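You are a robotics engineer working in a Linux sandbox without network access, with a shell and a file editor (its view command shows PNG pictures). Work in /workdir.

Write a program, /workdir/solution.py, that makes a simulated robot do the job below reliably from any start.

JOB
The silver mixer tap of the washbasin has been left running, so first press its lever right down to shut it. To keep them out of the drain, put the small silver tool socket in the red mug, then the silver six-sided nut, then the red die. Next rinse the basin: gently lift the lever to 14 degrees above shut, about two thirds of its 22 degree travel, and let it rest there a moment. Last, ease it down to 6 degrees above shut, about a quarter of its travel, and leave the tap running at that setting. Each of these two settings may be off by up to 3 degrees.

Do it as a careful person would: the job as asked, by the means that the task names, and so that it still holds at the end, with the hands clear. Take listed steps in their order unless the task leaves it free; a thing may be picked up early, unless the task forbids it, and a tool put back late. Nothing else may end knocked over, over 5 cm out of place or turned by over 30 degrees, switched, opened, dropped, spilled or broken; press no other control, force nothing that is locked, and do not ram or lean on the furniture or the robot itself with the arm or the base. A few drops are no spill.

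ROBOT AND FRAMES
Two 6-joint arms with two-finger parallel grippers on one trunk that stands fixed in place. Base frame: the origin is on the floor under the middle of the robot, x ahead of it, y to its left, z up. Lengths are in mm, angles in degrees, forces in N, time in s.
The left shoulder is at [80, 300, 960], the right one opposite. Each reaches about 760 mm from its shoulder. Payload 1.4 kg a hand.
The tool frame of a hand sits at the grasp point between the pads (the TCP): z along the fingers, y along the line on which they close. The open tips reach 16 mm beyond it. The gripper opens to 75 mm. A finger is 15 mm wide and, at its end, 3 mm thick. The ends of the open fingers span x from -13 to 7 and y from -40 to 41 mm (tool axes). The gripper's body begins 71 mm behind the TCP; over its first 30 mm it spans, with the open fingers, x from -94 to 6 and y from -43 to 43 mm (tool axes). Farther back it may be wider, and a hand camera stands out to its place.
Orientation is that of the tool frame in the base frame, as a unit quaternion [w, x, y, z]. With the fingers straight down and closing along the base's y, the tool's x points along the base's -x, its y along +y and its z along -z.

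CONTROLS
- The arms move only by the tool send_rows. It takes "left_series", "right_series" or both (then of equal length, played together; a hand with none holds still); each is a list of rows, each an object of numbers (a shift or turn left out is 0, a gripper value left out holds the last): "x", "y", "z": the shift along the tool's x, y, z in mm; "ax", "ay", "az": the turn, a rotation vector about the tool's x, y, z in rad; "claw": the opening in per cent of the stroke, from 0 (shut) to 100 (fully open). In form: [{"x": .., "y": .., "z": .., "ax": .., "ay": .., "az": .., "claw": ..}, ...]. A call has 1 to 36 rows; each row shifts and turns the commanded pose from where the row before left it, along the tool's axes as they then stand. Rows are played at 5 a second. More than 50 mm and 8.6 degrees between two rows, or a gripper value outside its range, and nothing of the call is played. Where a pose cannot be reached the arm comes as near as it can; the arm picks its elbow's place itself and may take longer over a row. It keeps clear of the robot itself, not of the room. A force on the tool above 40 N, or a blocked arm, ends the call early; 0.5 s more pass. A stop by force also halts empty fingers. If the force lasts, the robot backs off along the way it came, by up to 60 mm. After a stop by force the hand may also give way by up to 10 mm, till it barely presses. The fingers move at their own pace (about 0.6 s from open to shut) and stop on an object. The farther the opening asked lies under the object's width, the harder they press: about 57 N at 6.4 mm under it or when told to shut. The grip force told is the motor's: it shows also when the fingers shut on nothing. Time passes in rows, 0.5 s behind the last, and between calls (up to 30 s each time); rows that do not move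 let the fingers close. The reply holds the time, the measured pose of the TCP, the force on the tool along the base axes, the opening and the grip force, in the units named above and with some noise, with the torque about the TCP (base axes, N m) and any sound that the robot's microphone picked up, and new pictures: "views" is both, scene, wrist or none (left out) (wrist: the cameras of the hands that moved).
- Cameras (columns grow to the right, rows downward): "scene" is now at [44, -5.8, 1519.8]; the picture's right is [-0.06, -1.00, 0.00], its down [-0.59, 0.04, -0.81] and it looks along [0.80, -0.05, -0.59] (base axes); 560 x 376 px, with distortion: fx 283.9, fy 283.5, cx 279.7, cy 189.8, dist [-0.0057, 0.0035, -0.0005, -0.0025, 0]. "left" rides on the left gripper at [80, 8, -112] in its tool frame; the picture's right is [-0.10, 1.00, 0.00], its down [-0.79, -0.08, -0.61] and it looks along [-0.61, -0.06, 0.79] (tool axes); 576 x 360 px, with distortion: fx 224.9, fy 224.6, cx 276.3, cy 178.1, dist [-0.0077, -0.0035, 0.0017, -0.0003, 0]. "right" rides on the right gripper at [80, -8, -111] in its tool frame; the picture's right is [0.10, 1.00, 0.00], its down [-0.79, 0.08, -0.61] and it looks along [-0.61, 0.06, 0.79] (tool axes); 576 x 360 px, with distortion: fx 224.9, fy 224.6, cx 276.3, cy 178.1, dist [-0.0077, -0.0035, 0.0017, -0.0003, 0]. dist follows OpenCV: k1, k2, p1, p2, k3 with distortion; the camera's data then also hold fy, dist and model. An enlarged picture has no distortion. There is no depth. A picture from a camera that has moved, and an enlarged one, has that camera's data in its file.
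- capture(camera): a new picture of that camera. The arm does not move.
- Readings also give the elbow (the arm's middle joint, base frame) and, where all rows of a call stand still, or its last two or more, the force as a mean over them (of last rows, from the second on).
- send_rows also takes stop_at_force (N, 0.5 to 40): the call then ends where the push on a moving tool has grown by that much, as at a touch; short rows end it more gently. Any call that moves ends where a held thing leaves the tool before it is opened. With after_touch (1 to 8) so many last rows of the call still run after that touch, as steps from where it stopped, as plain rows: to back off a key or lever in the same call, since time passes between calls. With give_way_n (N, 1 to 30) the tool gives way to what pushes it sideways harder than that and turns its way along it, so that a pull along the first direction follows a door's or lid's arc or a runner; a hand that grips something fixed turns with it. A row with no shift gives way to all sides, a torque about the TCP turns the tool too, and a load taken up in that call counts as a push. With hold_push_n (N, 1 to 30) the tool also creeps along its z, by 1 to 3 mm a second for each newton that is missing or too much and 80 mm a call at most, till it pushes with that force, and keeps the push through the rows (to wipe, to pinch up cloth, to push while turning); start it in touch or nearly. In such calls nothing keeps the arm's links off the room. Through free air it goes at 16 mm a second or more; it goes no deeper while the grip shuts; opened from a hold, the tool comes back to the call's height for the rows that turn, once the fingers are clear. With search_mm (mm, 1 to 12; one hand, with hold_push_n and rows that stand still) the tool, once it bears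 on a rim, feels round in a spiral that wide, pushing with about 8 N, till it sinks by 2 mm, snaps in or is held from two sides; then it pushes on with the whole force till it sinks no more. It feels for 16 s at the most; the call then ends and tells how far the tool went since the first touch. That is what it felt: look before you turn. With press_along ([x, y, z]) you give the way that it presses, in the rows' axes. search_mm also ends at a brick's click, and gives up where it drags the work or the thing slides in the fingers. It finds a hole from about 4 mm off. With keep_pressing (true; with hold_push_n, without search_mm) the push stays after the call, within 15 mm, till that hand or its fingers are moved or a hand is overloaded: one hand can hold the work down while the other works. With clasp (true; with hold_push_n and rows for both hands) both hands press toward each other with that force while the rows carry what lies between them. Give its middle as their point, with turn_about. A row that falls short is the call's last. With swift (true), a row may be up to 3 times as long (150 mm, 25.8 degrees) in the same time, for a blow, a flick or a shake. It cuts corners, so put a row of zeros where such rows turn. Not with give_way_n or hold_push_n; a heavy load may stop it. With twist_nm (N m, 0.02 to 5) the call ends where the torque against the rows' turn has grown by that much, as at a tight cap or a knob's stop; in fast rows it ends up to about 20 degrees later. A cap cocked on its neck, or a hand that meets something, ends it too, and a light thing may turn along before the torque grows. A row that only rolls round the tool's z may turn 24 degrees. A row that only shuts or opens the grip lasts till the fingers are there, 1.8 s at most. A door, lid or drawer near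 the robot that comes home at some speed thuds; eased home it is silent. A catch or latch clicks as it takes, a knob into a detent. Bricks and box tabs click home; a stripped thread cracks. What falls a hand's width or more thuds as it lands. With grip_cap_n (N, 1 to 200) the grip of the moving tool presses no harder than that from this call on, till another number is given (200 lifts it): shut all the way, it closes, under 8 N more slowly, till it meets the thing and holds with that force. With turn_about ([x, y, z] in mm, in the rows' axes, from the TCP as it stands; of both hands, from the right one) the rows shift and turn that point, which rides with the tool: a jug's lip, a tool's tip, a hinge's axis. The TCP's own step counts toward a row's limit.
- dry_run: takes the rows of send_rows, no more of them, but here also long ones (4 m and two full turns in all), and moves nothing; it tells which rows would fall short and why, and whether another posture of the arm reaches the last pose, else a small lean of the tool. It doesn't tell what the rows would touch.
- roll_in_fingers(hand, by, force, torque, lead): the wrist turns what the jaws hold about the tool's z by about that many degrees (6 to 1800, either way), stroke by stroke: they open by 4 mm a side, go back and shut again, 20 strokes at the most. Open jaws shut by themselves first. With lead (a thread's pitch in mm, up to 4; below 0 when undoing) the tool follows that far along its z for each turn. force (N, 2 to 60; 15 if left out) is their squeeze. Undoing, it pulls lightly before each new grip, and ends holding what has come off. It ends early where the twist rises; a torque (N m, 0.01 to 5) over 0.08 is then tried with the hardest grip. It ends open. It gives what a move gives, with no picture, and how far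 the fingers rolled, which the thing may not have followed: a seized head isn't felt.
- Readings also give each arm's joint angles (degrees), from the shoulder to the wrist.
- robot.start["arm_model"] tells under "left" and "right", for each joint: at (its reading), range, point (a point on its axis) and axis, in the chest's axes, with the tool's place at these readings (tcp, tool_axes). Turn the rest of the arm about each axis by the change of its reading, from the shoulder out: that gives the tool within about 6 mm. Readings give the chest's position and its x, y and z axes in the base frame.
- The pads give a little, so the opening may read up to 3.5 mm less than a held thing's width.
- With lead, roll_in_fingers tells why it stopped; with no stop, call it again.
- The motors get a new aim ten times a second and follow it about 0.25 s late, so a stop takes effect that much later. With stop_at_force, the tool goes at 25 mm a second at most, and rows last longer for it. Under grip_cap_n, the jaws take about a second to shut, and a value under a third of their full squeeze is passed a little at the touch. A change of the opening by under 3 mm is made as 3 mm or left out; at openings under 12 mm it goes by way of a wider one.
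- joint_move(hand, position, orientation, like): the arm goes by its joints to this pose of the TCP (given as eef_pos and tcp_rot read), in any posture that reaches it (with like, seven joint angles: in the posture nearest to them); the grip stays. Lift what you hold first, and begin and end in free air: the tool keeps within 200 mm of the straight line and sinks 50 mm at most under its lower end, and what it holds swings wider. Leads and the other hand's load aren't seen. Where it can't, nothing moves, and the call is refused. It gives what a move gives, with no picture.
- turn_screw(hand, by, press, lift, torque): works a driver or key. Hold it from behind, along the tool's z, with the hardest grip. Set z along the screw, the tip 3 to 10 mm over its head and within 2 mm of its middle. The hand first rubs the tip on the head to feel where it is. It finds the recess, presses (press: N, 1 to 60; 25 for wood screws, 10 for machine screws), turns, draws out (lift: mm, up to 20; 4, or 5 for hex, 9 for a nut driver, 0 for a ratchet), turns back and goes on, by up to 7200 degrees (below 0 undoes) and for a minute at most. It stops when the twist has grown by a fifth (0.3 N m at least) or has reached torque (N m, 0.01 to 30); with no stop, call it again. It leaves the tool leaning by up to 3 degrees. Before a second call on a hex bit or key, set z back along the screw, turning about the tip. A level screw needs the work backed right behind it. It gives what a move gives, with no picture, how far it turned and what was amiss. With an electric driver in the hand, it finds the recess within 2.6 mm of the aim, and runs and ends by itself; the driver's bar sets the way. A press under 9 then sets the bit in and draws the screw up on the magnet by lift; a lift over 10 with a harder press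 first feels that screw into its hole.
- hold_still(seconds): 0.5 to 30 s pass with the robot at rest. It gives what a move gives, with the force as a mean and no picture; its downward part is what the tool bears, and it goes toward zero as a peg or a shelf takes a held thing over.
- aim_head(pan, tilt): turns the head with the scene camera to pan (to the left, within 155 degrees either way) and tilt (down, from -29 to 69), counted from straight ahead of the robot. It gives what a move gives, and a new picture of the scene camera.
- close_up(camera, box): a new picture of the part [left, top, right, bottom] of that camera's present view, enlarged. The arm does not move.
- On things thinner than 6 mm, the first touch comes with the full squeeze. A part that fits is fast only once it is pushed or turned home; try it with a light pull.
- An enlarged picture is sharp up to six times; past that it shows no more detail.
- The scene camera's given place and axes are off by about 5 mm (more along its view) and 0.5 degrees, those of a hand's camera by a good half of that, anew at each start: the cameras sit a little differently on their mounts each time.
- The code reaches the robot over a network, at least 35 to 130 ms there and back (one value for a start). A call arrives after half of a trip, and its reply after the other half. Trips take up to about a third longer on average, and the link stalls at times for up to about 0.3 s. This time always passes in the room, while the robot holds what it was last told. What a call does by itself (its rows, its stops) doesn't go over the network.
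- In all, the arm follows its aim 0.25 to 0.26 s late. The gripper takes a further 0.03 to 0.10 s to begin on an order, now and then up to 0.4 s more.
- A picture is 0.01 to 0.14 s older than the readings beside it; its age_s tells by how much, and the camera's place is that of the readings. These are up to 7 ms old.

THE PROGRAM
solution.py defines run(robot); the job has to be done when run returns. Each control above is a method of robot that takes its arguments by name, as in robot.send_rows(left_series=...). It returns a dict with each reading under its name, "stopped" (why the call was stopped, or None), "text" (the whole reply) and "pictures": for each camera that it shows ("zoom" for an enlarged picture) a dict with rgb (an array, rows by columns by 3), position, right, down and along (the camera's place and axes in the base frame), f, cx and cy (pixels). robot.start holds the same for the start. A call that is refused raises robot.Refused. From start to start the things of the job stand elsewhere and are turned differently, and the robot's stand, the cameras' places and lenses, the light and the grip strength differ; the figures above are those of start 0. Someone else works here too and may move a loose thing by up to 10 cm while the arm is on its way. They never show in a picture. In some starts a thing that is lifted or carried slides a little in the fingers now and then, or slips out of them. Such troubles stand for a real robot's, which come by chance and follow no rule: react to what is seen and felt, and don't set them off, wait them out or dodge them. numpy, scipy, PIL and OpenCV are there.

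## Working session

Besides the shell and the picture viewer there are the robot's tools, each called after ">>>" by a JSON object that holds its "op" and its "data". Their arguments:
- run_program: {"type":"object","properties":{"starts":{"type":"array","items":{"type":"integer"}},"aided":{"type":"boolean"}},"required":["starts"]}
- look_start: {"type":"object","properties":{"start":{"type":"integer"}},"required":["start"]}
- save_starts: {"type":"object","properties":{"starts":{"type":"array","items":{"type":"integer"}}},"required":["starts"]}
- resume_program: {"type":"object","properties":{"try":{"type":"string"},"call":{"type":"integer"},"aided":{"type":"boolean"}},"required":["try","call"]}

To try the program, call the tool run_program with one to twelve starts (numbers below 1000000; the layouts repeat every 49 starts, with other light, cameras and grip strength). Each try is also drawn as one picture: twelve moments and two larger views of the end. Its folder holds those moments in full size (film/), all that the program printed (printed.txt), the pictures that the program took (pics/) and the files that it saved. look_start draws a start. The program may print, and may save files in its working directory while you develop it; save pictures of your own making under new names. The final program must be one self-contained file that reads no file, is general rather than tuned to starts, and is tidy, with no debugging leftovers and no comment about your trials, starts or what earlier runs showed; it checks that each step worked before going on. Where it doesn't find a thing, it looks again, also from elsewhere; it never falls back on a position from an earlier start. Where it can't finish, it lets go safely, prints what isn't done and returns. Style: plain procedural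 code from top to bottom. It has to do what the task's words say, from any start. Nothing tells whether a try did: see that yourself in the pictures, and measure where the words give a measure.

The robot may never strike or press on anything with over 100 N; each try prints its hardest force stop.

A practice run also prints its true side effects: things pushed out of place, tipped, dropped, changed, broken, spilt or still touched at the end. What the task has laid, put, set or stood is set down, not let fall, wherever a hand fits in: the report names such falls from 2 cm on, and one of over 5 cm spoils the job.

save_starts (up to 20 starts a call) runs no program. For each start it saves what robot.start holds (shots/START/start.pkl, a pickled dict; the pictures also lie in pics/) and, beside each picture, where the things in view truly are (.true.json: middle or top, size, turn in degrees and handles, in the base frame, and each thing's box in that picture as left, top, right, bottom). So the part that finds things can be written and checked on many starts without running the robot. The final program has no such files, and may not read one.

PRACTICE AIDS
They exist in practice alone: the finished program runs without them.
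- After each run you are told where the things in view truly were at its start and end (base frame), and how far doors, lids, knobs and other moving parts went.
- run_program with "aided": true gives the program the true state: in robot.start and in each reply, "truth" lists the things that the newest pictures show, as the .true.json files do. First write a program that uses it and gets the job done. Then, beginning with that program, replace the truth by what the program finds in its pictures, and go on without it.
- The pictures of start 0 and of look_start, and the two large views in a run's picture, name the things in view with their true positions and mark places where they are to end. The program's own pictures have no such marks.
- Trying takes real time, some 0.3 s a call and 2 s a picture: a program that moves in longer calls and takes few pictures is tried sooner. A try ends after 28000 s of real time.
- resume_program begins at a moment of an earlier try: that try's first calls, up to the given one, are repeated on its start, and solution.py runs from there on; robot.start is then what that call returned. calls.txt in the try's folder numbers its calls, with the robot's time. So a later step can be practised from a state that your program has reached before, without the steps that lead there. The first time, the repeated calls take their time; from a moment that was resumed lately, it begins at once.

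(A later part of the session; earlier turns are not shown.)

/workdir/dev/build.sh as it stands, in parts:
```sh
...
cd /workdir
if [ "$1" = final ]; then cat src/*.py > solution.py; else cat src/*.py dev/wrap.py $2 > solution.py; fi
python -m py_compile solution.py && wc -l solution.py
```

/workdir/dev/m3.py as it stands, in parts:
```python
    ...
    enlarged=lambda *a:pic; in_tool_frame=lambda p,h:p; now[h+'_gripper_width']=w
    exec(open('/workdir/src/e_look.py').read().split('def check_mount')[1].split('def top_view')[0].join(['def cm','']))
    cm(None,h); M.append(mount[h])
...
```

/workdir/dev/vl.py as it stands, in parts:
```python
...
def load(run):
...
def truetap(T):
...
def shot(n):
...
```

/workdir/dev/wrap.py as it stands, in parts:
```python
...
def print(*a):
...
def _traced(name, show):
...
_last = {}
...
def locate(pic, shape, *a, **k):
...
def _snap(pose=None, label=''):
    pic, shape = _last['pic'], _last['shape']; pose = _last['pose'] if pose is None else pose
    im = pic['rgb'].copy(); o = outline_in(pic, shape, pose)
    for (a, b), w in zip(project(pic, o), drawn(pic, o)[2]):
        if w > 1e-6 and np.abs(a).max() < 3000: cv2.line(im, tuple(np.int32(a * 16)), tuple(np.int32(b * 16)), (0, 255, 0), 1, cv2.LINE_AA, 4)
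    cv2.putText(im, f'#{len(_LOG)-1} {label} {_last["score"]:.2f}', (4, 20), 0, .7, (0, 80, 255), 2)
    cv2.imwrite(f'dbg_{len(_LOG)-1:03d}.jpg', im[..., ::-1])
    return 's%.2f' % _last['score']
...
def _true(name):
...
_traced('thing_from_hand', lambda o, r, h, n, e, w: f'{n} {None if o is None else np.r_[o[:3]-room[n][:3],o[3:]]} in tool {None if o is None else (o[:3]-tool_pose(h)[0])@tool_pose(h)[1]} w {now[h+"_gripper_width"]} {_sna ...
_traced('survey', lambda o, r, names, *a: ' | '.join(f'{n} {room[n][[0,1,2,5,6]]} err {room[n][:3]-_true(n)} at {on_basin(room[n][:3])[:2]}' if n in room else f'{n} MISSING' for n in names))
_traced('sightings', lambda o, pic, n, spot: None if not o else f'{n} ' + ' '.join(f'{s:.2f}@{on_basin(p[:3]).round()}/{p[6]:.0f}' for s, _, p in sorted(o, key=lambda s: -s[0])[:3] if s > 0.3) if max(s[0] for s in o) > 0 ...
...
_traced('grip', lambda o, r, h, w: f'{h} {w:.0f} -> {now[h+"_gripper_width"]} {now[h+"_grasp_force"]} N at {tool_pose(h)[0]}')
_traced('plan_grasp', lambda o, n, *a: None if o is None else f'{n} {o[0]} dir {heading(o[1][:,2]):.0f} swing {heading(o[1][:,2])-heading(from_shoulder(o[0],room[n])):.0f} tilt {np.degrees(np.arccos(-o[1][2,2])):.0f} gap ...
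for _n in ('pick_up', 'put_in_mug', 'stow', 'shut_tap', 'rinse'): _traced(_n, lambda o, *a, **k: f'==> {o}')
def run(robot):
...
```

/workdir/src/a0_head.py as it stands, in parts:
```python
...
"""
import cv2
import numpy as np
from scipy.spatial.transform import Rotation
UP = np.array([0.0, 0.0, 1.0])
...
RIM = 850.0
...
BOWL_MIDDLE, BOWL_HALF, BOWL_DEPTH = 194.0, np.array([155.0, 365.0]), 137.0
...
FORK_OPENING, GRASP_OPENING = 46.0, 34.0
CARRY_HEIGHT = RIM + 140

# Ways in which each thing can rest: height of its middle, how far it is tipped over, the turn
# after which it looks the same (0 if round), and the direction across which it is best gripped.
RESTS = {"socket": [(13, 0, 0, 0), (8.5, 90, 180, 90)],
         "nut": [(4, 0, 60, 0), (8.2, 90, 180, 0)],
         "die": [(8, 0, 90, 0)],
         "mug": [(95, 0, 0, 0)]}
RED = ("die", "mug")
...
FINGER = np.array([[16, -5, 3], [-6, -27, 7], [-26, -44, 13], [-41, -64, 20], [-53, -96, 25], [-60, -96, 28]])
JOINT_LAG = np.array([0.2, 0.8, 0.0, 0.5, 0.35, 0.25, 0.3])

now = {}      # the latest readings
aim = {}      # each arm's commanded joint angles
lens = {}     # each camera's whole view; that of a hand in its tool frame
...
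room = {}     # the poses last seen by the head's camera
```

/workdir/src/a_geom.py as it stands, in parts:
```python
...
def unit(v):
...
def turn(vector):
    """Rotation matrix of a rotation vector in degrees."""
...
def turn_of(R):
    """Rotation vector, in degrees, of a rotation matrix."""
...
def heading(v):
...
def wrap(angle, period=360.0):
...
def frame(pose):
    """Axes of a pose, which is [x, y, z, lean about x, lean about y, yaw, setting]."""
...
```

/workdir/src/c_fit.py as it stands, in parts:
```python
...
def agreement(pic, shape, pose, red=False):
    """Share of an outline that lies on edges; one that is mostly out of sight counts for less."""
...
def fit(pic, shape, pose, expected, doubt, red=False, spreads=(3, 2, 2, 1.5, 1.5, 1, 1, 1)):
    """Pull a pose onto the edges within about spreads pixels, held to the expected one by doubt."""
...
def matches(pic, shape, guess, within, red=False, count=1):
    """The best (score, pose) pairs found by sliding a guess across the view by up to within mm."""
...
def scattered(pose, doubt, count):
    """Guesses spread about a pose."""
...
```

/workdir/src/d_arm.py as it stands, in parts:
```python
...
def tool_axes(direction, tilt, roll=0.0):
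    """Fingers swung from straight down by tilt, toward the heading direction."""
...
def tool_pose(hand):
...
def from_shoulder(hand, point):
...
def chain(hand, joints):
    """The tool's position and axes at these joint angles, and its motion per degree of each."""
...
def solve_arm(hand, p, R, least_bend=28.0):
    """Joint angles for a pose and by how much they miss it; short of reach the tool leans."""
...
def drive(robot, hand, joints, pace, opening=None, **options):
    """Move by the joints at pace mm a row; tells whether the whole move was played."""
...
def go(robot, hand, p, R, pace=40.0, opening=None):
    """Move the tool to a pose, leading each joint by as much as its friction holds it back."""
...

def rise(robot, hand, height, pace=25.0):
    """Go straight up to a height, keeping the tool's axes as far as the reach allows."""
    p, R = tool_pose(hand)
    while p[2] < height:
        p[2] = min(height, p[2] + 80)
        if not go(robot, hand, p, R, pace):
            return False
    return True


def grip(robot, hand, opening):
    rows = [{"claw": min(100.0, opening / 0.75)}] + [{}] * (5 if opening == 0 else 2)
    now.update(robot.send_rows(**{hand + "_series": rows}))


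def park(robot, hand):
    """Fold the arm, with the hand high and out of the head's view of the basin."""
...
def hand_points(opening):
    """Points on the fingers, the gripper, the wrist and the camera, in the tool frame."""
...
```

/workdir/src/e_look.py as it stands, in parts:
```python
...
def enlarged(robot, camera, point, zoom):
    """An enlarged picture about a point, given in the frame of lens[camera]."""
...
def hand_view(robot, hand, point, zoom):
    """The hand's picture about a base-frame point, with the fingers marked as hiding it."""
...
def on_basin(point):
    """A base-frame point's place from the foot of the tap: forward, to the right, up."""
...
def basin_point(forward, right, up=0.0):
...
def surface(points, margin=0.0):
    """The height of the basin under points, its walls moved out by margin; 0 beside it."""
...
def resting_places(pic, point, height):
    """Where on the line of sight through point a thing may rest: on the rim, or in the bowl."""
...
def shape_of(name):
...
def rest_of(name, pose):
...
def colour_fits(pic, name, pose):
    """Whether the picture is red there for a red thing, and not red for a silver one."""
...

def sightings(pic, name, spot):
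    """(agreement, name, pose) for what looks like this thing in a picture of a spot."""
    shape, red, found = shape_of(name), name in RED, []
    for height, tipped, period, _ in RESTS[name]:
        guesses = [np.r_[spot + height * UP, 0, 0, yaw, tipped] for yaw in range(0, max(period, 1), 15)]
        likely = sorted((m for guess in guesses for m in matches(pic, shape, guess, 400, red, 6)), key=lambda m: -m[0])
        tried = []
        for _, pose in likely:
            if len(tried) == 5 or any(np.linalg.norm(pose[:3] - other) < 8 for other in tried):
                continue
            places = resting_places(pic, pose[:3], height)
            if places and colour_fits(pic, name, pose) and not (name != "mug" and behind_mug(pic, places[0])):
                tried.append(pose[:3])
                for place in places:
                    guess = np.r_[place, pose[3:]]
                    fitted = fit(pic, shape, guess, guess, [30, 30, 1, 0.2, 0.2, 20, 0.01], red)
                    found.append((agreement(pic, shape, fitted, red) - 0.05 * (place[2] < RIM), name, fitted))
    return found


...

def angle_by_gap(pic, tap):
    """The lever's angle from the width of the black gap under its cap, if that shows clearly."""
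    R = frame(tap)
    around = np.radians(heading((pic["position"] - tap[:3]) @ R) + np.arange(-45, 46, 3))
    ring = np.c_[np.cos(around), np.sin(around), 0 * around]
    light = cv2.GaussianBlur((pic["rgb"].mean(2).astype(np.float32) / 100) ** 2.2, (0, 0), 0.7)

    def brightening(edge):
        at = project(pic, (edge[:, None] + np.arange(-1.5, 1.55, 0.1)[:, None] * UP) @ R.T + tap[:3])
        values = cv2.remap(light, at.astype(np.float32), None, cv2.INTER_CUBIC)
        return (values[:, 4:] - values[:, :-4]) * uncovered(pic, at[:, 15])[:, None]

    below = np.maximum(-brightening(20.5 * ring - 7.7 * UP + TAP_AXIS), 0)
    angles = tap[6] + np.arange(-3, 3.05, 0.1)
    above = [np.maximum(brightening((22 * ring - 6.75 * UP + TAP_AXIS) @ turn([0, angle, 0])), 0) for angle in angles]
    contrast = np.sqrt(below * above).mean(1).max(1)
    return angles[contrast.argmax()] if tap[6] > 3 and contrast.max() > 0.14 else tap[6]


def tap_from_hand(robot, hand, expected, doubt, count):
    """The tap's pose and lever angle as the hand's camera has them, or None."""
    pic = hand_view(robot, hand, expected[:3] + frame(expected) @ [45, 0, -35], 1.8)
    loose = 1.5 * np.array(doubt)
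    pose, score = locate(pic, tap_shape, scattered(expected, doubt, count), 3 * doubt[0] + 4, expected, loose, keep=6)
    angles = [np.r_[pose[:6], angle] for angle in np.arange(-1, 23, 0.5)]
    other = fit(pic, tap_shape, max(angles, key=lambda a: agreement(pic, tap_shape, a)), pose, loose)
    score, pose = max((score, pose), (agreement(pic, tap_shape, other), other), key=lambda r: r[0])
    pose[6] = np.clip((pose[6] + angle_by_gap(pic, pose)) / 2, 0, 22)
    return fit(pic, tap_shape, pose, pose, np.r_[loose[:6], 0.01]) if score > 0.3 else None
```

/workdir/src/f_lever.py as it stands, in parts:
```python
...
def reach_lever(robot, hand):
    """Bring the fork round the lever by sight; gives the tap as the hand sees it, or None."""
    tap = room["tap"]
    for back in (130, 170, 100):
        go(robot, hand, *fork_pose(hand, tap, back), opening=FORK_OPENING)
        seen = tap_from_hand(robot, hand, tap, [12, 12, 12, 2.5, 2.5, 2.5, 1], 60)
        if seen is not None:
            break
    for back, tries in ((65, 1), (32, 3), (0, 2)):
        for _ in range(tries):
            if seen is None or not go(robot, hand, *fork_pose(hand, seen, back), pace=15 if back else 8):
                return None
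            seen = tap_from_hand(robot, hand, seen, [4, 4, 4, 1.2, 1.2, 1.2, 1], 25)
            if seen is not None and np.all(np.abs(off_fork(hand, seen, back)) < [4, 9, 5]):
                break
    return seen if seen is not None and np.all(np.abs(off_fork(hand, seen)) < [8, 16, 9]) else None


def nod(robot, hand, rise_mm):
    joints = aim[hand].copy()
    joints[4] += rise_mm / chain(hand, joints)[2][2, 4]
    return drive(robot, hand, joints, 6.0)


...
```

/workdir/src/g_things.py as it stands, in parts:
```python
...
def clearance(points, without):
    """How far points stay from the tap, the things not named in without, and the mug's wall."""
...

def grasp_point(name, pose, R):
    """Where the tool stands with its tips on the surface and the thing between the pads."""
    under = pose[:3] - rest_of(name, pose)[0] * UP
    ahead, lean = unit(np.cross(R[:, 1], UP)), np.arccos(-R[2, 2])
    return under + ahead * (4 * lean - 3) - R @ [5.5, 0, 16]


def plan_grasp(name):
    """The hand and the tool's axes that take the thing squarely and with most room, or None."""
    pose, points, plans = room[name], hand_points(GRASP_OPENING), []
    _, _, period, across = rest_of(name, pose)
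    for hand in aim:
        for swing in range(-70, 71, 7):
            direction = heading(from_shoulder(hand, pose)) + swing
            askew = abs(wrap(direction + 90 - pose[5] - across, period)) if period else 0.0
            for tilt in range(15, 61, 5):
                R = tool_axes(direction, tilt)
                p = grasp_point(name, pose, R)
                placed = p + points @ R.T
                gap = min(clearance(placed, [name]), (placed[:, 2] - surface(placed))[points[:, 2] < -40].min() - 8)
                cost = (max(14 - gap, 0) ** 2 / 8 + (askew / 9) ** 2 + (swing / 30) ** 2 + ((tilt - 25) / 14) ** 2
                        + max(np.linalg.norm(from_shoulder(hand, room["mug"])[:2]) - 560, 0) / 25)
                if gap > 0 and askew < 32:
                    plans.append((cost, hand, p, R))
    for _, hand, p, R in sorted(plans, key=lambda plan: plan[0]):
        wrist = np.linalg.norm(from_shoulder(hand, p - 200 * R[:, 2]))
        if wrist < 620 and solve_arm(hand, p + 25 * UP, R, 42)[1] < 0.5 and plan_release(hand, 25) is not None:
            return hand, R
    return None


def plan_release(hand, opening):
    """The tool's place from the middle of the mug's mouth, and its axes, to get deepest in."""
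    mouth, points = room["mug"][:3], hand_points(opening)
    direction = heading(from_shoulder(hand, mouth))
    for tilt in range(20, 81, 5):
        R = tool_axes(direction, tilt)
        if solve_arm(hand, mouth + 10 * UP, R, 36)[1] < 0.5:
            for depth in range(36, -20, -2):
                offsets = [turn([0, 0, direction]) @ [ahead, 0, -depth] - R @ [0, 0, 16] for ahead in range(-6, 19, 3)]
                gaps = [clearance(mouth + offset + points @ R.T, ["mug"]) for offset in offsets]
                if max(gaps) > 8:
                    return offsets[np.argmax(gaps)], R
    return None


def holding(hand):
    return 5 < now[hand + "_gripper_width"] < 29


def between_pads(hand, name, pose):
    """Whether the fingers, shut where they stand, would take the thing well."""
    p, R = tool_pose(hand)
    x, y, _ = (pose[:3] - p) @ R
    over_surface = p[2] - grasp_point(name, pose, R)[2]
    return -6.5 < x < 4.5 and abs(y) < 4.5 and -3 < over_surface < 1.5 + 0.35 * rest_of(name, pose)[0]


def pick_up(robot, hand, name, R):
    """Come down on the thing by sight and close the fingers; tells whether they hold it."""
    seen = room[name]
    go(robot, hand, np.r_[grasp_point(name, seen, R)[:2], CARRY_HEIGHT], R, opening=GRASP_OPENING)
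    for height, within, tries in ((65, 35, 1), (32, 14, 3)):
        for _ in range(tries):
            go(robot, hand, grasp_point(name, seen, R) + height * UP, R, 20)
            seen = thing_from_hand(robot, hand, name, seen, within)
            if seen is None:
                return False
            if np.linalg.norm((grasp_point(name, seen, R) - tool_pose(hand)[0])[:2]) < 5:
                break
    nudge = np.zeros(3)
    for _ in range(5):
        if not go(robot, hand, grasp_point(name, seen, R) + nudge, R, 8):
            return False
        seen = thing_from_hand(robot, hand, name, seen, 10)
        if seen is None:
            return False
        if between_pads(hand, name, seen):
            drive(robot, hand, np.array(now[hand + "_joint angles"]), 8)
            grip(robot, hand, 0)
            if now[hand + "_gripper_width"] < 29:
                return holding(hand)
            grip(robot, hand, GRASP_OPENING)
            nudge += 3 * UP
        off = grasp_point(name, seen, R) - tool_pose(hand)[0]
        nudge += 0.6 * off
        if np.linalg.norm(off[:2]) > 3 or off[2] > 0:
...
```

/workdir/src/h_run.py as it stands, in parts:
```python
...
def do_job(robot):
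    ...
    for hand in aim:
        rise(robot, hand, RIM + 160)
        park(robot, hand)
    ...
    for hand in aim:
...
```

```bash
cd /workdir && python - <<'EOF'
s=open('src/e_look.py').read()
a=s.index('def tap_from_hand')
s=s[:a]+'''def tap_from_hand(robot, hand, expected, doubt, count):
    """The tap's pose and lever angle as the hand's camera has them, or None."""
    pic = hand_view(robot, hand, expected[:3] + frame(expected) @ [45, 0, -35], 1.8)
    loose = 1.5 * np.array(doubt)
    pose, score = locate(pic, tap_shape, scattered(expected, doubt, count), 3.5 * doubt[0] + 4, expected, loose, keep=6)
    for _ in range(4):
        # Reflections in the chrome can pass for a tap at another distance or angle.
        guesses = [pose + np.r_[(pose[:3] - pic["position"]) * share, 0, 0, 0, 0] for share in np.linspace(-0.12, 0.12, 7)]
        guesses.append(max((np.r_[pose[:6], angle] for angle in np.arange(0, 22.1, 0.5)),
                           key=lambda guess: agreement(pic, tap_shape, guess)))
        fits = [fit(pic, tap_shape, guess, guess, [8, 8, 8, 3, 3, 3, 2], spreads=(5, 4, 3, 3, 2, 2, 1.5, 1, 1))
                for guess in guesses]
        scores = [agreement(pic, tap_shape, other) for other in fits]
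        if max(scores) < score + 0.01:
            break
        pose, score = fits[np.argmax(scores)], max(scores)
    pose[6] = np.clip((pose[6] + angle_by_gap(pic, pose)) / 2, 0, 22)
    return fit(pic, tap_shape, pose, pose, np.r_[loose[:6], 0.01]) if score > 0.35 else None
'''
open('src/e_look.py','w').write(s)
s=open('src/f_lever.py').read()
s=s.replace('[12, 12, 12, 2.5, 2.5, 2.5, 1], 60','[15, 15, 15, 3, 3, 2.5, 1], 80')
open('src/f_lever.py','w').write(s)
s=open('dev/wrap.py').read()
s=s.replace("""    cv2.putText(im, f'#{len(_LOG)-1} {label} {_last["score"]:.2f}', (4, 20), 0, .7, (0, 80, 255), 2)""","""    _last['score'] = agreement(pic, shape, pose, shape in (die_shape, mug_shape))
    cv2.putText(im, f'#{len(_LOG)-1} {label} {_last["score"]:.2f}', (4, 350), 0, .7, (255, 255, 0), 2)""")
open('dev/wrap.py','w').write(s)
EOF
cat dev/p1.py; cat > dev/p2.py <<'EOF'
from vl import *
import itertools
def wristd(hand,p,R): return np.linalg.norm(from_shoulder(hand,p+R@[-44,0,-240]))
pts=hand_points(34); body=pts[pts[:,2]<-40]
def feas(F,Y,leans,margin,reach):
    P=basin_point(F,Y); P[2]=surface(P)+8; pose=np.r_[P,0,0,0,0]; out=[]
    for hand in aim:
        for swing,tilt,lean in itertools.product(range(-105,106,7),range(0,61,5),leans):
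            d=heading(from_shoulder(hand,pose))+swing
            R=turn(turn([0,0,d])[:,0]*lean)@tool_axes(d,tilt); p=grasp_point('die',pose,R)
            if wristd(hand,p,R)>reach: continue
            pl=p+body@R.T
            if (pl[:,2]-surface(pl,margin)).min()>4 and clearance(pl,[])>5: out.append((hand,swing,tilt,lean,d))
    return out
for s in (int(a) for a in sys.argv[1:]):
    st,T=shot(s); now.update(st)
    for h in('left','right'): aim[h]=np.array(now[h+'_joint angles'])
    room.clear(); room['tap']=truetap(T); room['mug']=np.r_[basin_point(325,-343,95),0,0,0,0]
    print(s,room['tap'],[on_basin(-from_shoulder(h,np.zeros(3))) for h in aim])
    for leans in ((0,),(0,-12,12),(0,-12,12,-24,24)):
        for F in (100,145,190,235,280):
            print(F,' '.join('%4d'%len(feas(F,Y,leans,6,500)) for Y in range(-280,281,70)))
        print()
EOF
cd dev; ls ../shots; python p2.py 0 2
```

```text
from vl import *
for n in (0,2,16,5,10):
    st,T=shot(n); now.update(st); V=load(f'011_start{n}'); T=V[5]['T']
    for h in ('left','right'): aim[h]=np.array(now[h+'_joint angles'])
    room['tap']=truetap(T)
    for k,t in (('socket','socket'),('nut','nut'),('die','dice')): room[k]=np.r_[T[t]['centre'],0,0,T[t]['yaw']+(30 if k=='nut' else 0),0]
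    t=T['mug']; c=np.array(t['centre']); d=unit((np.array(t['handles'][0])-c)*[1,1,0]); room['mug']=np.r_[(c-19.5*d)[:2],945,0,0,0,0]
    for k in ('socket','nut','die'):
        t=time.time(); o=plan_grasp(k)
        if o is None: print(n,k,None); continue
        p=grasp_point(k,room[k],o[1]); r=plan_release(o[0],25)
        print(n,k,f'{o[0]} dir {heading(o[1][:,2]):.0f} swing {heading(o[1][:,2])-heading(from_shoulder(o[0],room[k])):.0f} tilt {np.degrees(np.arccos(-o[1][2,2])):.0f} gap {clearance(p+hand_points(GRASP_OPENING)@o[1].T,[k]):.0f}','G',(room[k][:3]-p)@o[1],'release',r[0]+r[1]@[0,0,16],round(np.degrees(np.arccos(-r[1][2,2]))),'%.1fs'%(time.time()-t))
        room.pop(k)
    print('fork',solve_arm('right',*fork_pose('right',room['tap'],0)))
0
1
10
11
12
13
14
15
16
17
18
19
2
20
21
22
23
24
25
26
27
28
29
3
4
5
6
7
8
9
0 [ 873.  -200.   985.     0.     0.  -178.9   20. ] [array([ 802.9, -516.2,   69.2]), array([814.9,  83.7,  69.2])]
100    0    0    0    0    0    0    0    0    0
145    0    0    0    0    0    0    0    0    0
190    0    0    0    0    0    0    0    0    0
235    0    0    0    0    0    0    0    0    0
280    0    0    0    0    0    0    0    0    0

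100    0    0    0    0    0    0    0    0    0
145    0    0    0    0    0    0    0    0    0
190    0    0    0    0    0    0    0    0    0
235    0    0    0    0    1    0    1    1    1
280    0    0    0    0    0    0    0    0    0

100    0    0    0    0    0    0    0    0    0
145    0    0    0    0    0    0    0    0    0
190    0    0    0    3    7   10    8    5    3
235    0    0    5   20   38   42   40   15    1
280    0    0    0    0    0    0    0    0    0

2 [ 730.  -488.   985.     0.     0.   141.5   20. ] [array([1014.8, -200. ,   69. ]), array([641.5, 269.7,  69. ])]
100    0    0    0    0    0    3   35   34   22
145    0    0    3    5    0   33  120  127   85
190    0    0    7   25   27  136  217  183   84
235    0    0   10   33  110  156  154  118   44
280    0    0   15   37   57   57   57   36    9

100    0    0    0    0    0   31  156  148   76
145    0    0   10   21    0  191  419  415  226
190    0    0   29   81  171  359  506  449  228
235    0    5   42  136  255  335  430  339  138
280    0    0   20   57  106  154  153  109   39

100    0    0    0    0    0   87  322  318  134
145    0    0   19   61   38  395  685  669  339
190    0    0   66  179  324  561  725  639  323
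235    0   13   71  185  305  413  513  394  188
280    0    0   21   62  123  190  256  201   78
```

```bash
cd /workdir/dev && cat > p3.py <<'EOF'
from vl import *
import itertools
def wristd(hand,p,R): return np.linalg.norm(from_shoulder(hand,p+R@[-44,0,-240]))
pts=hand_points(30); body=pts[pts[:,2]<-40]
def feas(F,Y,margin,reach):
    P=basin_point(F,Y); P[2]=surface(P)+8; pose=np.r_[P,0,0,0,0]
    for L in (0,8,16,24,32,40):
      for hand in aim:
        out=[]
        for swing,tilt,lean in itertools.product(range(-150,151,10),range(-40,61,5),{L,-L}):
            d=heading(from_shoulder(hand,pose))+swing
            R=turn(turn([0,0,d])[:,0]*lean)@tool_axes(d,tilt); p=P-8*UP-R@[0,0,16]+UP*(3+11*np.sin(np.radians(L)))
            w=wristd(hand,p,R)
            if w>reach: continue
            pl=p+body@R.T
            if (pl[:,2]-surface(pl,margin)).min()>2 and clearance(pl,[])>5: out.append((w,swing,tilt,lean,p,R))
        for w,swing,tilt,lean,p,R in sorted(out,key=lambda o:o[0])[::max(1,len(out)//12)]:
            if solve_arm(hand,p,R,12)[1]<0.5: return f'{hand[0]}{swing:+d}/{tilt}/{lean}'
    return '-'
for s in (int(a) for a in sys.argv[1:]):
    st,T=shot(s); now.update(st)
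    for h in('left','right'): aim[h]=np.array(now[h+'_joint angles'])
    room.clear(); room['tap']=truetap(T); room['mug']=np.r_[basin_point(325,-343,95),0,0,0,0]
    print(s,room['tap'],[on_basin(-from_shoulder(h,np.zeros(3))) for h in aim])
    for F in (100,145,190,235,280):
        print(F,' '.join('%14s'%feas(F,Y,4,510) for Y in range(-280,281,70)))
EOF
python p3.py 0 5; python - <<'EOF'
from vl import *
for s in range(30):
    st,T=shot(s); now.update(st)
    if 'tap lever' in T: room['tap']=truetap(T); print(s,[on_basin(-from_shoulder(h,np.zeros(3)))[:2].round() for h in ('left','right')])
EOF
```

```text
0 [ 873.  -200.   985.     0.     0.  -178.9   20. ] [array([ 802.9, -516.2,   69.2]), array([814.9,  83.7,  69.2])]
100              -              -              -              -              -              -              -              -              -
145              -              -              -    r+50/40/-40     r-40/40/32     r-40/40/32     r-40/45/24     r-30/45/24     r-40/50/32
190              -    r+60/40/-40    r+50/45/-24    r+40/40/-16    r+50/40/-16    r+50/40/-16     r-50/40/16     r-40/40/16     r-40/45/16
235              -    r+60/45/-24    r+50/40/-16    r+60/40/-16    r-120/-20/8    r+70/35/-16   r+120/-20/-8   r+120/-25/-8      r-50/45/8
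280              -              -              -              -    r-100/-10/8      r-90/10/8      r+90/0/-8   r+100/-10/-8              -
5 [ 826.  -132.   985.     0.     0.   179.4   20. ] [array([ 770. , -424.3,   69.2]), array([764. , 175.6,  69.2])]
100              -    l+50/45/-40              -              -              -     r-30/45/24     r-20/45/16    r+20/45/-16      r-10/50/0
145    l+40/45/-16    l+30/40/-24    r+40/45/-32    r+20/45/-16    r+40/45/-24      r+20/45/0       r+0/40/0      r-10/45/0      r-10/45/0
190    l-120/-30/8   l-120/-20/16     l-30/40/16     r+40/45/-8      r+30/40/0      r+40/40/0      r+40/35/0      r-50/45/0      r-40/45/0
235              -    l+110/5/-16     r+40/40/-8      r+40/35/0      r+50/40/0    r-120/-25/0    r-120/-20/0    r+120/-20/0    r+120/-35/0
280              -              -      r+50/40/0      r+60/40/0      r+60/35/0      r+70/35/0      r+80/30/0    r+100/-15/0      r-70/40/0
0 [array([ 803., -516.]), array([815.,  84.])]
1 [array([ 809., -426.]), array([761., 172.])]
2 [array([1015., -200.]), array([641., 270.])]
3 [array([ 999., -286.]), array([603., 164.])]
4 [array([ 781., -494.]), array([805., 106.])]
5 [array([ 770., -424.]), array([764., 176.])]
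6 [array([ 771., -461.]), array([789., 138.])]
7 [array([ 777., -448.]), array([807., 151.])]
8 [array([ 761., -519.]), array([773.,  80.])]
9 [array([ 835., -491.]), array([811., 109.])]
10 [array([ 800., -489.]), array([824., 110.])]
11 [array([ 839., -498.]), array([803., 101.])]
12 [array([ 828., -465.]), array([774., 133.])]
13 [array([ 809., -391.]), array([761., 207.])]
14 [array([ 745., -492.]), array([812., 104.])]
15 [array([ 758., -514.]), array([794.,  85.])]
16 [array([1003., -352.]), array([626., 115.])]
17 [array([ 811., -520.]), array([799.,  80.])]
18 [array([ 826., -460.]), array([802., 139.])]
19 [array([ 775., -458.]), array([817., 140.])]
20 [array([ 783., -458.]), array([813., 142.])]
21 [array([ 795., -507.]), array([759.,  92.])]
22 [array([ 828., -510.]), array([762.,  87.])]
23 [array([ 736., -489.]), array([809., 107.])]
24 [array([ 831., -519.]), array([801.,  80.])]
25 [array([ 814., -476.]), array([808., 124.])]
26 [array([ 802., -540.]), array([790.,  60.])]
27 [array([ 820., -457.]), array([778., 142.])]
28 [array([ 856., -551.]), array([796.,  46.])]
29 [array([ 851., -526.]), array([798.,  72.])]
```

```bash
cd /workdir && cp -r src dev/src_017 && python - <<'EOF'
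s=open('src/e_look.py').read()
a=s.index('def sightings'); b=s.index('def angle_by_gap')
s=s[:a]+'''def slope_at(place):
    """The lean about x and y of the surface under a place."""
    if place[2] > RIM:
        return np.zeros(2)
    ahead, behind, left, right = surface(place + [[4, 0, 0], [-4, 0, 0], [0, 4, 0], [0, -4, 0]])
    return np.clip(np.degrees(np.arctan([(left - right) / 8, (behind - ahead) / 8])), -25, 25)


def behind_mug(pic, point):
    """Whether the line of sight to a point passes through the mug."""
    if "mug" not in room:
        return False
    along = pic["position"] + np.outer(np.linspace(0.3, 1, 140), point - pic["position"]) - room["mug"][:3]
    return bool(np.any((np.hypot(along[:, 0], along[:, 1]) < 42) & (along[:, 2] < 3)))


def sightings(pic, name, spot):
    """(score, name, pose) for what looks like this thing in a picture of a spot."""
    shape, red, found = shape_of(name), name in RED, []
    for height, tipped, period, _ in RESTS[name]:
        guesses = [np.r_[spot + height * UP, 0, 0, yaw, tipped] for yaw in range(0, max(period, 1), 15)]
        likely = sorted((m for guess in guesses for m in matches(pic, shape, guess, 400, red, 6)), key=lambda m: -m[0])
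        tried = []
        for _, pose in likely:
            if len(tried) == 5 or any(np.linalg.norm(pose[:3] - other) < 8 for other in tried):
                continue
            places = resting_places(pic, pose[:3], height)
            if places and colour_fits(pic, name, pose) and not (name != "mug" and behind_mug(pic, places[0])):
                tried.append(pose[:3])
                for place in places:
                    guess = np.r_[place, slope_at(place), pose[5:]]
                    fitted = fit(pic, shape, guess, guess, [30, 30, 1, 0.2, 0.2, 20, 0.01], red)
                    missed = sum(np.linalg.norm(fitted[:3] - other) < 15 for other in room["empty places"])
                    found.append((agreement(pic, shape, fitted, red) - 0.1 * missed, name, fitted))
    return found


def note_best(seen, least):
    """Note in room the best sighting of each thing, no two in one place; gives their scores."""
    scores = {}
    for name in {name for _, name, _ in seen}:
        room.pop(name, None)
    for score, name, pose in sorted(seen, key=lambda s: -s[0]):
        if score > least and name not in scores and all(np.linalg.norm(pose[:3] - room[n][:3]) > 14 for n in scores):
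            scores[name], room[name] = score, pose
    return scores


def survey(robot, names, least):
    """Look over the basin from the head, front rim first, until these things are clearly seen."""
    spots = [(340, -290, 0), (350, -70, 0), (350, 170, 0), (200, -330, 0)]
    spots += [(190, right, -BOWL_DEPTH) for right in (0, -220, 220)]
    spots += [(20, -220, 0), (20, 220, 0), (220, 330, 0)]
    for name in RESTS:
        room.pop(name, None)
    seen, scores = [], {}
    for spot in spots:
        spot = basin_point(*spot)
        pic = enlarged(robot, "scene", spot, 4.5)
        for name in names:
            seen += sightings(pic, name, spot)
            scores = note_best(seen, least)
        if all(scores.get(name, 0) > CLEARLY for name in names):
            break
    return scores


def search_by_hand(robot, name):
    """Look down from the hands on the rim and on the near side of the bowl, which hides from the head."""
    spots = [(275, right, -BOWL_DEPTH) for right in (0, -190, 190)] + [(360, right, 0) for right in (-100, -280, 100)]
    for spot in spots[3:] if name == "mug" else spots:
        spot = basin_point(*spot)
        hand = min(aim, key=lambda hand: np.linalg.norm(from_shoulder(hand, spot)))
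        go(robot, hand, np.r_[spot[:2], CARRY_HEIGHT + 30], tool_axes(heading(from_shoulder(hand, spot)), 40, 80), opening=75)
        pic = hand_view(robot, hand, spot, 2.2 if spot[2] < RIM else 1.5)
        park(robot, hand)
        score, _, pose = max(sightings(pic, name, spot), key=lambda s: s[0], default=(0, name, None))
        if score > CLEARLY:
            room[name] = pose
            return


def thing_from_hand(robot, hand, name, expected, within):
    """A thing's pose as the hand's camera has it, near the expected one, or None."""
    p, R = tool_pose(hand)
    middle, size = (expected[:3] - 25 * UP, 70) if name == "mug" else (expected[:3], 20)
    distance = np.linalg.norm(p + R @ lens[hand]["position"] - middle)
    pic = hand_view(robot, hand, middle, np.clip(0.8 * distance / (within + size), 1.1, 3))
    sight, period = unit(expected[:3] - pic["position"]), rest_of(name, expected)[2]
    guesses = [expected + np.r_[sight * depth * within, 0, 0, yaw, 0]
               for depth in (-0.6, -0.3, 0, 0.3, 0.6) for yaw in ((0, -12, 12) if period else (0,))]
    doubt = [min(within / 2, 18)] * 3 + [2.5, 2.5, 10, 0.01]
    resting = np.r_[expected[:3], room[name][3:5], expected[5:]]
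    pose, score = locate(pic, shape_of(name), guesses, within, resting, doubt, name in RED, keep=6)
    return pose if score > 0.4 and colour_fits(pic, name, pose) else None


'''+s[b:]
open('src/e_look.py','w').write(s)

s=open('src/a0_head.py').read()
s=s.replace('CARRY_HEIGHT = RIM + 140\n','CARRY_HEIGHT = RIM + 140\nCLEARLY, FAINTLY = 0.53, 0.42    # shares of a thing\'s outline that lie on edges\n')
s=s.replace('import cv2\n','from itertools import product\n\nimport cv2\n')
open('src/a0_head.py','w').write(s)

s=open('src/d_arm.py').read()
a=s.index('def rise'); b=s.index('def grip')
s=s[:a]+'''def go_to_height(robot, hand, height, pace=25.0, over=None, R=None):
    """Go straight up or down, over a point and with the tool's axes R, or as the tool stands."""
    p, axes = tool_pose(hand)
    over, R = p if over is None else over, axes if R is None else R
    levels = np.linspace(p[2], height, int(abs(height - p[2]) / 70) + 2)[1:]
    return all(go(robot, hand, np.r_[over[:2], level], R, pace) for level in levels)


'''+s[b:]
open('src/d_arm.py','w').write(s)

s=open('src/f_lever.py').read()
s=s.replace('return drive(robot, hand, joints, 6.0)','return drive(robot, hand, joints, 4.0)')
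open('src/f_lever.py','w').write(s)

s=open('src/g_things.py').read()
a=s.index('def grasp_point'); b=s.index('def plan_release'); c=s.index('def holding')
s=s[:a]+'''def grasp_point(name, pose, R):
    """Where the tool stands with its lowest corner on the surface and the thing between the pads."""
    height, up = rest_of(name, pose)[0], frame(pose)[:, 2] @ R
    corner = min(-5 * up[0], 6 * up[0]) - abs(up[1]) * GRASP_OPENING / 2 + 16 * up[2]
    x = 4 - 0.4 * height
    return pose[:3] - R @ [x, 0, (height + corner - x * up[0]) / up[2]]


def grasp_room(hand, name, p, R):
    """The least gap between the hand with its forearm and all that they must not touch."""
    points = hand_points(GRASP_OPENING)
    wrist, shoulder = p + R @ WRIST, -from_shoulder(hand, np.zeros(3))
    forearm = np.linspace(wrist, (wrist + shoulder) / 2, 12)[:, None] + [[0, 0, -42], [0, 36, -20], [0, -36, -20]]
    body = np.concatenate([p + points[points[:, 2] < -40] @ R.T, forearm.reshape(-1, 3)])
    return min(clearance(np.concatenate([p + points @ R.T, body]), [name]), (body[:, 2] - surface(body, 4)).min() - 2)


def plan_grasp(name, failed):
    """The hand and tool axes that take the thing most squarely and freely, unlike the failed ones."""
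    pose, options = room[name], []
    height, _, period, across = rest_of(name, pose)
    for hand in [hand for hand in aim if plan_release(hand, 25) is not None]:
        radial, far = heading(from_shoulder(hand, pose)), np.linalg.norm(from_shoulder(hand, room["mug"])[:2])
        for swing, tilt, lean in product(range(-126, 127, 7), range(-35, 51, 5), (0, -9, 9, -18, 18, -27, 27)):
            askew = abs(wrap(radial + swing + 90 - pose[5] - across, period)) if period else 0.0
            cost = (askew / 9) ** 2 + (swing / 30) ** 2 + ((tilt - 25) / 14) ** 2 + (lean / height) ** 2 * 3
            if askew < 32:
                options.append((cost + max(far - 560, 0) / 25, hand, radial + swing, tilt, lean))
    best, plan = np.inf, None
    for cost, hand, direction, tilt, lean in sorted(options):
        if cost > best:
            break
        R = turn(turn([0, 0, direction])[:, 0] * lean) @ tool_axes(direction, tilt)
        p = grasp_point(name, pose, R)
        stretch = np.linalg.norm(from_shoulder(hand, p + 20 * UP + R @ WRIST))
        gap = grasp_room(hand, name, p, R) if stretch < LONGEST_STRETCH else 0.0
        cost += max(14 - gap, 0) ** 2 / 8 + (max(stretch - 470, 0) / 8) ** 2
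        cost += sum(6 * (other == hand and np.linalg.norm(turn_of(R.T @ axes)) < 12) for other, axes in failed)
        if gap > 0 and cost < best and solve_arm(hand, p + 20 * UP, R)[1] < 0.5:
            best, plan = cost, (hand, R)
    return plan


'''+s[b:c]+'''def holding(hand):
    return 5 < now[hand + "_gripper_width"] < 29


def hover_over(robot, hand, name, R):
    """Bring the open fingers just above the thing by sight; gives it as the hand sees it, or None."""
    first_look = grasp_point(name, room[name], R) - 130 * R[:, 2]
    go(robot, hand, np.r_[first_look[:2], CARRY_HEIGHT], R, opening=GRASP_OPENING)
    seen = thing_from_hand(robot, hand, name, room[name], 60)
    if seen is None or not go(robot, hand, np.r_[grasp_point(name, seen, R)[:2], CARRY_HEIGHT], R):
        return None
    for above, within, tries in ((65, 35, 1), (32, 14, 3)):
        for _ in range(tries):
            target = grasp_point(name, seen, R)
            if not go_to_height(robot, hand, target[2] + above, 20, target, R):
                return None
            seen = thing_from_hand(robot, hand, name, seen, within)
            if seen is None:
                return None
            if np.linalg.norm((grasp_point(name, seen, R) - tool_pose(hand)[0])[:2]) < 5:
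                break
    return seen


def pick_up(robot, hand, name, seen, R):
    """Come down until the thing lies between the pads and shut them; tells whether they hold it."""
    # A tall thing is taken with the tips in the air, a flat one with the tips on the surface.
    highest = 1.3 * (rest_of(name, seen)[0] - 6)
    nudge = min(highest - 3.5, 2) * UP
    for _ in range(5):
        target = grasp_point(name, seen, R) + nudge
        if not go(robot, hand, target, R, 8):
            return False
        seen = thing_from_hand(robot, hand, name, seen, 10)
        if seen is None:
            return False
        p, axes = tool_pose(hand)
        x, y, _ = (seen[:3] - p) @ axes
        off = grasp_point(name, seen, R) - p
        if not (-6.5 < x < 5.5 and abs(y) < 4.5):
            nudge += 0.6 * off * [1, 1, 0]
            go(robot, hand, p + 18 * UP, R, 10)
        elif -off[2] > highest and p[2] < target[2] + 3.5:
            nudge -= 4 * UP
        else:
            grip(robot, hand, 0)
            if now[hand + "_gripper_width"] < 29:
                return holding(hand)
            grip(robot, hand, GRASP_OPENING)
            nudge += 4 * UP
            go(robot, hand, p + 18 * UP, R, 10)
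    return False


def over_mouth(hand, mug):
    """Whether what the fingertips let go of now falls into the mug."""
    p, R = tool_pose(hand)
    return np.linalg.norm((p + 10 * R[:, 2] - mug[:3])[:2]) < 25


def reach_into_mug(robot, hand, opening):
    """Bring the held thing into the mug's mouth by sight; gives the mug as last seen, or None."""
    plan, mug = plan_release(hand, opening) if "mug" in room else None, None
    if plan is None:
        return None
    offset, R = plan
    expected = room["mug"]
    for above, within, pace in ((50, 55, 20), (30, 14, 20), (offset[2], 10, 10)):
        if not (go(robot, hand, expected[:3] + np.r_[offset[:2], above], R, pace) and holding(hand)):
            break
        mug = expected = thing_from_hand(robot, hand, "mug", expected, within)
        if mug is None:
            break
    return mug


def put_in_mug(robot, hand):
    """Carry the held thing to the mug; tells whether it left the fingers there."""
    (taken_at, R), opening = tool_pose(hand), now[hand + "_gripper_width"] + 9
    for attempt in range(3):
        go_to_height(robot, hand, CARRY_HEIGHT, 15)
        if attempt and holding(hand):
            park(robot, hand)
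            survey(robot, ["mug"], FAINTLY)
        if not holding(hand):
            return False
        mug = reach_into_mug(robot, hand, opening)
        if mug is not None and over_mouth(hand, mug):
            grip(robot, hand, opening)
            return True
    go_to_height(robot, hand, CARRY_HEIGHT, 15)
    go(robot, hand, np.r_[taken_at[:2], CARRY_HEIGHT], R, 20)
    go_to_height(robot, hand, taken_at[2], 10, taken_at, R)
    return False


def stow(robot, name, others):
    """Get one thing into the mug and see that it lies nowhere else; others still lie about."""
    room["empty places"], failed, put_in = [], [], False
    for _ in range(8):
        scores = survey(robot, ["mug", name] + others, CLEARLY if put_in else FAINTLY)
        if put_in and name not in room:
            return True
        for thing in ("mug", name):
            if scores.get(thing, 0) < CLEARLY:
                search_by_hand(robot, thing)
        plan = plan_grasp(name, failed) if name in room and "mug" in room else None
        if plan is None:
            if name not in room or "mug" not in room or scores.get(name, 0) > CLEARLY and not put_in:
                return False
            room["empty places"].append(room[name][:3])
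            continue
        hand, R = plan
        seen = hover_over(robot, hand, name, R)
        if seen is None:
            room["empty places"].append(room[name][:3])
        if seen is not None and pick_up(robot, hand, name, seen, R):
            put_in = put_in_mug(robot, hand)
        else:
            failed.append(plan)
        if holding(hand) and now[hand + "_grasp_force"] > 10:
            grip(robot, hand, GRASP_OPENING)
        go_to_height(robot, hand, CARRY_HEIGHT)
        park(robot, hand)
    return False
'''
open('src/g_things.py','w').write(s)
s=open('src/a0_head.py').read()
s=s.replace('JOINT_LAG =','WRIST, LONGEST_STRETCH = np.array([-44.0, 0.0, -240.0]), 500.0    # the latter from the shoulder\nJOINT_LAG =')
open('src/a0_head.py','w').write(s)
s=open('src/h_run.py').read()
s=s.replace('rise(robot, hand, RIM + 160)','go_to_height(robot, hand, RIM + 160)')
open('src/h_run.py','w').write(s)
s=open('dev/wrap.py').read()
s=s.replace("for _n in ('pick_up',","_traced('hover_over', lambda o, *a: '==> False' if o is None else None)\nfor _n in ('pick_up',")
s=s.replace("""tilt {np.degrees(np.arccos(-o[1][2,2])):.0f} gap {clearance(grasp_point(n,room[n],o[1])+hand_points(GRASP_OPENING)@o[1].T,[n]):.0f}""","""tilt {np.degrees(np.arccos(-o[1][2,2])):.0f} lean {np.degrees(np.arcsin(o[1][2,1])):.0f} gap {grasp_room(o[0],n,grasp_point(n,room[n],o[1]),o[1]):.0f}""")
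s=s.replace("_traced('survey', lambda o, r, names, *a: ' | '.join(f'{n} {room[n]","_traced('search_by_hand', lambda o, r, n: f'{n} {room.get(n)} true {_true(n)}')\n_traced('survey', lambda o, r, names, *a: ' | '.join(f'{n} {o[n]:.2f} {room[n]")
open('dev/wrap.py','w').write(s)
EOF
cat > dev/p1.py <<'EOF'
from vl import *
for n in [int(a) for a in sys.argv[1:]]:
    st,T=shot(n); now.update(st); T=load(glob.glob(f'/workdir/runs/01[67]_start{n}')[0].split('/')[-1])[5]['T']
    for h in ('left','right'): aim[h]=np.array(now[h+'_joint angles'])
    room['tap']=truetap(T)
    for k,t in (('socket','socket'),('nut','nut'),('die','dice')): room[k]=np.r_[T[t]['centre'],0,0,T[t]['yaw']+(30 if k=='nut' else 0),0]
    t=T['mug']; c=np.array(t['centre']); d=unit((np.array(t['handles'][0])-c)*[1,1,0]); room['mug']=np.r_[(c-19.5*d)[:2],945,0,0,0,0]
    for k in ('socket','nut','die'):
        t=time.time(); o=plan_grasp(k,[])
        if o is None: print(n,k,None); continue
        p=grasp_point(k,room[k],o[1]); r=plan_release(o[0],25)
        print(n,k,f'{o[0]} swing {heading(o[1][:,2])-heading(from_shoulder(o[0],room[k])):.0f} tilt {np.degrees(np.arccos(-o[1][2,2])):.0f} lean {np.degrees(np.arcsin(o[1][2,1])):.0f} gap {grasp_room(o[0],k,p,o[1]):.0f}','G',(room[k][:3]-p)@o[1],'q4 %.0f'%solve_arm(o[0],p,o[1])[0][3],'release',r[0]+r[1]@[0,0,16],round(np.degrees(np.arccos(-r[1][2,2]))),'%.1fs'%(time.time()-t))
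        room.pop(k)
EOF
cd dev && python p1.py 0 2 5 6 9 11 12 13 16
```

```text
0 socket right swing 21 tilt 40 lean 0 gap 13 G [-1.2 -0.   5.1] q4 82 release [ 13.4  12.  -12. ] 50 0.2s
0 nut left swing 7 tilt 50 lean 0 gap 36 G [ 2.4  0.  14.1] q4 80 release [  2.8  -1.  -22. ] 20 0.1s
0 die left swing 18 tilt 41 lean 9 gap 11 G [ 0.8 -0.  13.3] q4 98 release [  2.8  -1.  -22. ] 20 0.1s
2 socket right swing -0 tilt 25 lean 0 gap 52 G [-1.2  0.   5. ] q4 101 release [13.7  6.1 -4. ] 60 0.1s
2 nut right swing 21 tilt 45 lean 0 gap 10 G [ 2.4  0.  13.9] q4 81 release [13.7  6.1 -4. ] 60 0.2s
2 die right swing 12 tilt 46 lean -9 gap 13 G [ 0.8 -0.  13.6] q4 72 release [13.7  6.1 -4. ] 60 0.2s
5 socket left swing 0 tilt 25 lean 0 gap 35 G [-1.2  0.   5. ] q4 83 release [  2.9  -0.6 -22. ] 20 0.1s
5 nut right swing 7 tilt 45 lean 0 gap 12 G [ 2.4 -0.  13.9] q4 81 release [ 9.9 11.3 -4. ] 60 0.2s
5 die left swing 56 tilt 50 lean 0 gap 14 G [ 0.8 -0.   9.8] q4 104 release [  2.9  -0.6 -22. ] 20 0.2s
6 socket left swing 0 tilt 25 lean 0 gap 14 G [-1.2  0.   5. ] q4 87 release [  2.9  -0.7 -22. ] 20 0.1s
6 nut left swing 42 tilt 45 lean 0 gap 13 G [ 2.4  0.  13.9] q4 109 release [  2.9  -0.7 -22. ] 20 0.1s
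6 die left swing -35 tilt 35 lean 0 gap 27 G [0.8 0.  9.9] q4 79 release [  2.9  -0.7 -22. ] 20 0.1s
9 socket left swing -0 tilt 45 lean 0 gap 20 G [-1.2 -0.   4.8] q4 82 release [  5.7  -1.9 -20. ] 25 0.1s
9 nut left swing 35 tilt 40 lean 0 gap 11 G [ 2.4  0.  13.8] q4 81 release [  5.7  -1.9 -20. ] 25 0.1s
9 die left swing 49 tilt 50 lean 0 gap 14 G [ 0.8 -0.   9.8] q4 86 release [  5.7  -1.9 -20. ] 25 0.1s
11 socket right swing 0 tilt 25 lean 0 gap 52 G [-1.2 -0.   5. ] q4 89 release [ 13.9  11.4 -12. ] 50 0.1s
11 nut left swing -7 tilt 40 lean 0 gap 11 G [ 2.4 -0.  13.8] q4 88 release [  8.4  -3.2 -20. ] 30 0.1s
11 die left swing -21 tilt 45 lean 0 gap 39 G [0.8 0.  9.9] q4 84 release [  8.4  -3.2 -20. ] 30 0.1s
12 socket left swing -21 tilt 45 lean 0 gap 14 G [-1.2 -0.   4.8] q4 80 release [  5.7  -2.  -20. ] 25 0.1s
12 nut left swing 21 tilt 40 lean 0 gap 15 G [ 2.4  0.  13.8] q4 85 release [  5.7  -2.  -20. ] 25 0.1s
12 die left swing 42 tilt 40 lean 0 gap 21 G [ 0.8 -0.   9.9] q4 83 release [  5.7  -2.  -20. ] 25 0.1s
13 socket left swing 0 tilt 30 lean 0 gap 33 G [-1.2 -0.   5.1] q4 81 release [  3.   -0.5 -22. ] 20 0.1s
13 nut left swing 28 tilt 40 lean 0 gap 11 G [ 2.4 -0.  13.8] q4 106 release [  3.   -0.5 -22. ] 20 0.1s
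13 die left swing 56 tilt 45 lean 0 gap 13 G [ 0.8 -0.   9.9] q4 94 release [  3.   -0.5 -22. ] 20 0.1s
16 socket right swing 0 tilt 25 lean 0 gap 19 G [-1.2  0.   5. ] q4 113 release [  8.6   2.7 -20. ] 30 0.1s
16 nut right swing 14 tilt 25 lean 0 gap 15 G [ 2.4 -0.  13.3] q4 100 release [  8.6   2.7 -20. ] 30 0.1s
16 die right swing 35 tilt 40 lean 0 gap 11 G [ 0.8 -0.   9.9] q4 102 release [  8.6   2.7 -20. ] 30 0.1s
```

```bash
cd /workdir/dev && python - <<'EOF'
from vl import *
st,T=shot(0); now.update(st)
for h in('right',):
    m=now['arm_model'][h]
    for k in m: print(k,np.round(m[k],1).tolist())
    for q4 in (2,15,28,42,60,80,100):
      for q2 in (20,60):
        j=np.array(now[h+'_joint angles']); j[3]=q4; j[1]=q2; p,R,_=chain(h,j)
        print(q4,q2,'%.0f'%np.linalg.norm(from_shoulder(h,p+R@WRIST)), '%.0f'%np.linalg.norm(p+R@WRIST-[80,-300,960]))
EOF
```

```text
at [-0.0, 26.7, 0.0, 93.3, 59.9, 89.6, -0.3]
range [[-148.0, 173.0], [-88.0, 118.0], [0.0, 0.0], [2.0, 175.0], [-88.0, 88.0], [2.0, 178.0], [-118.0, 118.0]]
point [[60.0, -300.0, -40.9], [80.0, -300.0, 0.0], [80.0, -300.0, 0.0], [198.7, -300.0, 235.8], [440.9, -300.0, 165.0], [480.4, -300.1, 91.0], [440.9, -299.8, 55.7]]
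axis [[0.0, 0.0, 1.0], [0.0, 1.0, 0.0], [0.0, 0.0, 0.0], [0.0, 1.0, 0.0], [0.0, 1.0, 0.0], [-1.0, 0.0, -0.0], [0.0, 0.0, -1.0]]Traceback (most recent call last):
  File "<stdin>", line 5, in <module>
    return _wrapfunc(a, 'round', decimals=decimals, out=out)
    return _wrapit(obj, method, *args, **kwds)
    result = getattr(arr, method)(*args, **kwds)
numpy._core._exceptions._UFuncOutputCastingError: Cannot cast ufunc 'multiply' output from dtype('float64') to dtype('bool') with casting rule 'same_kind'
```

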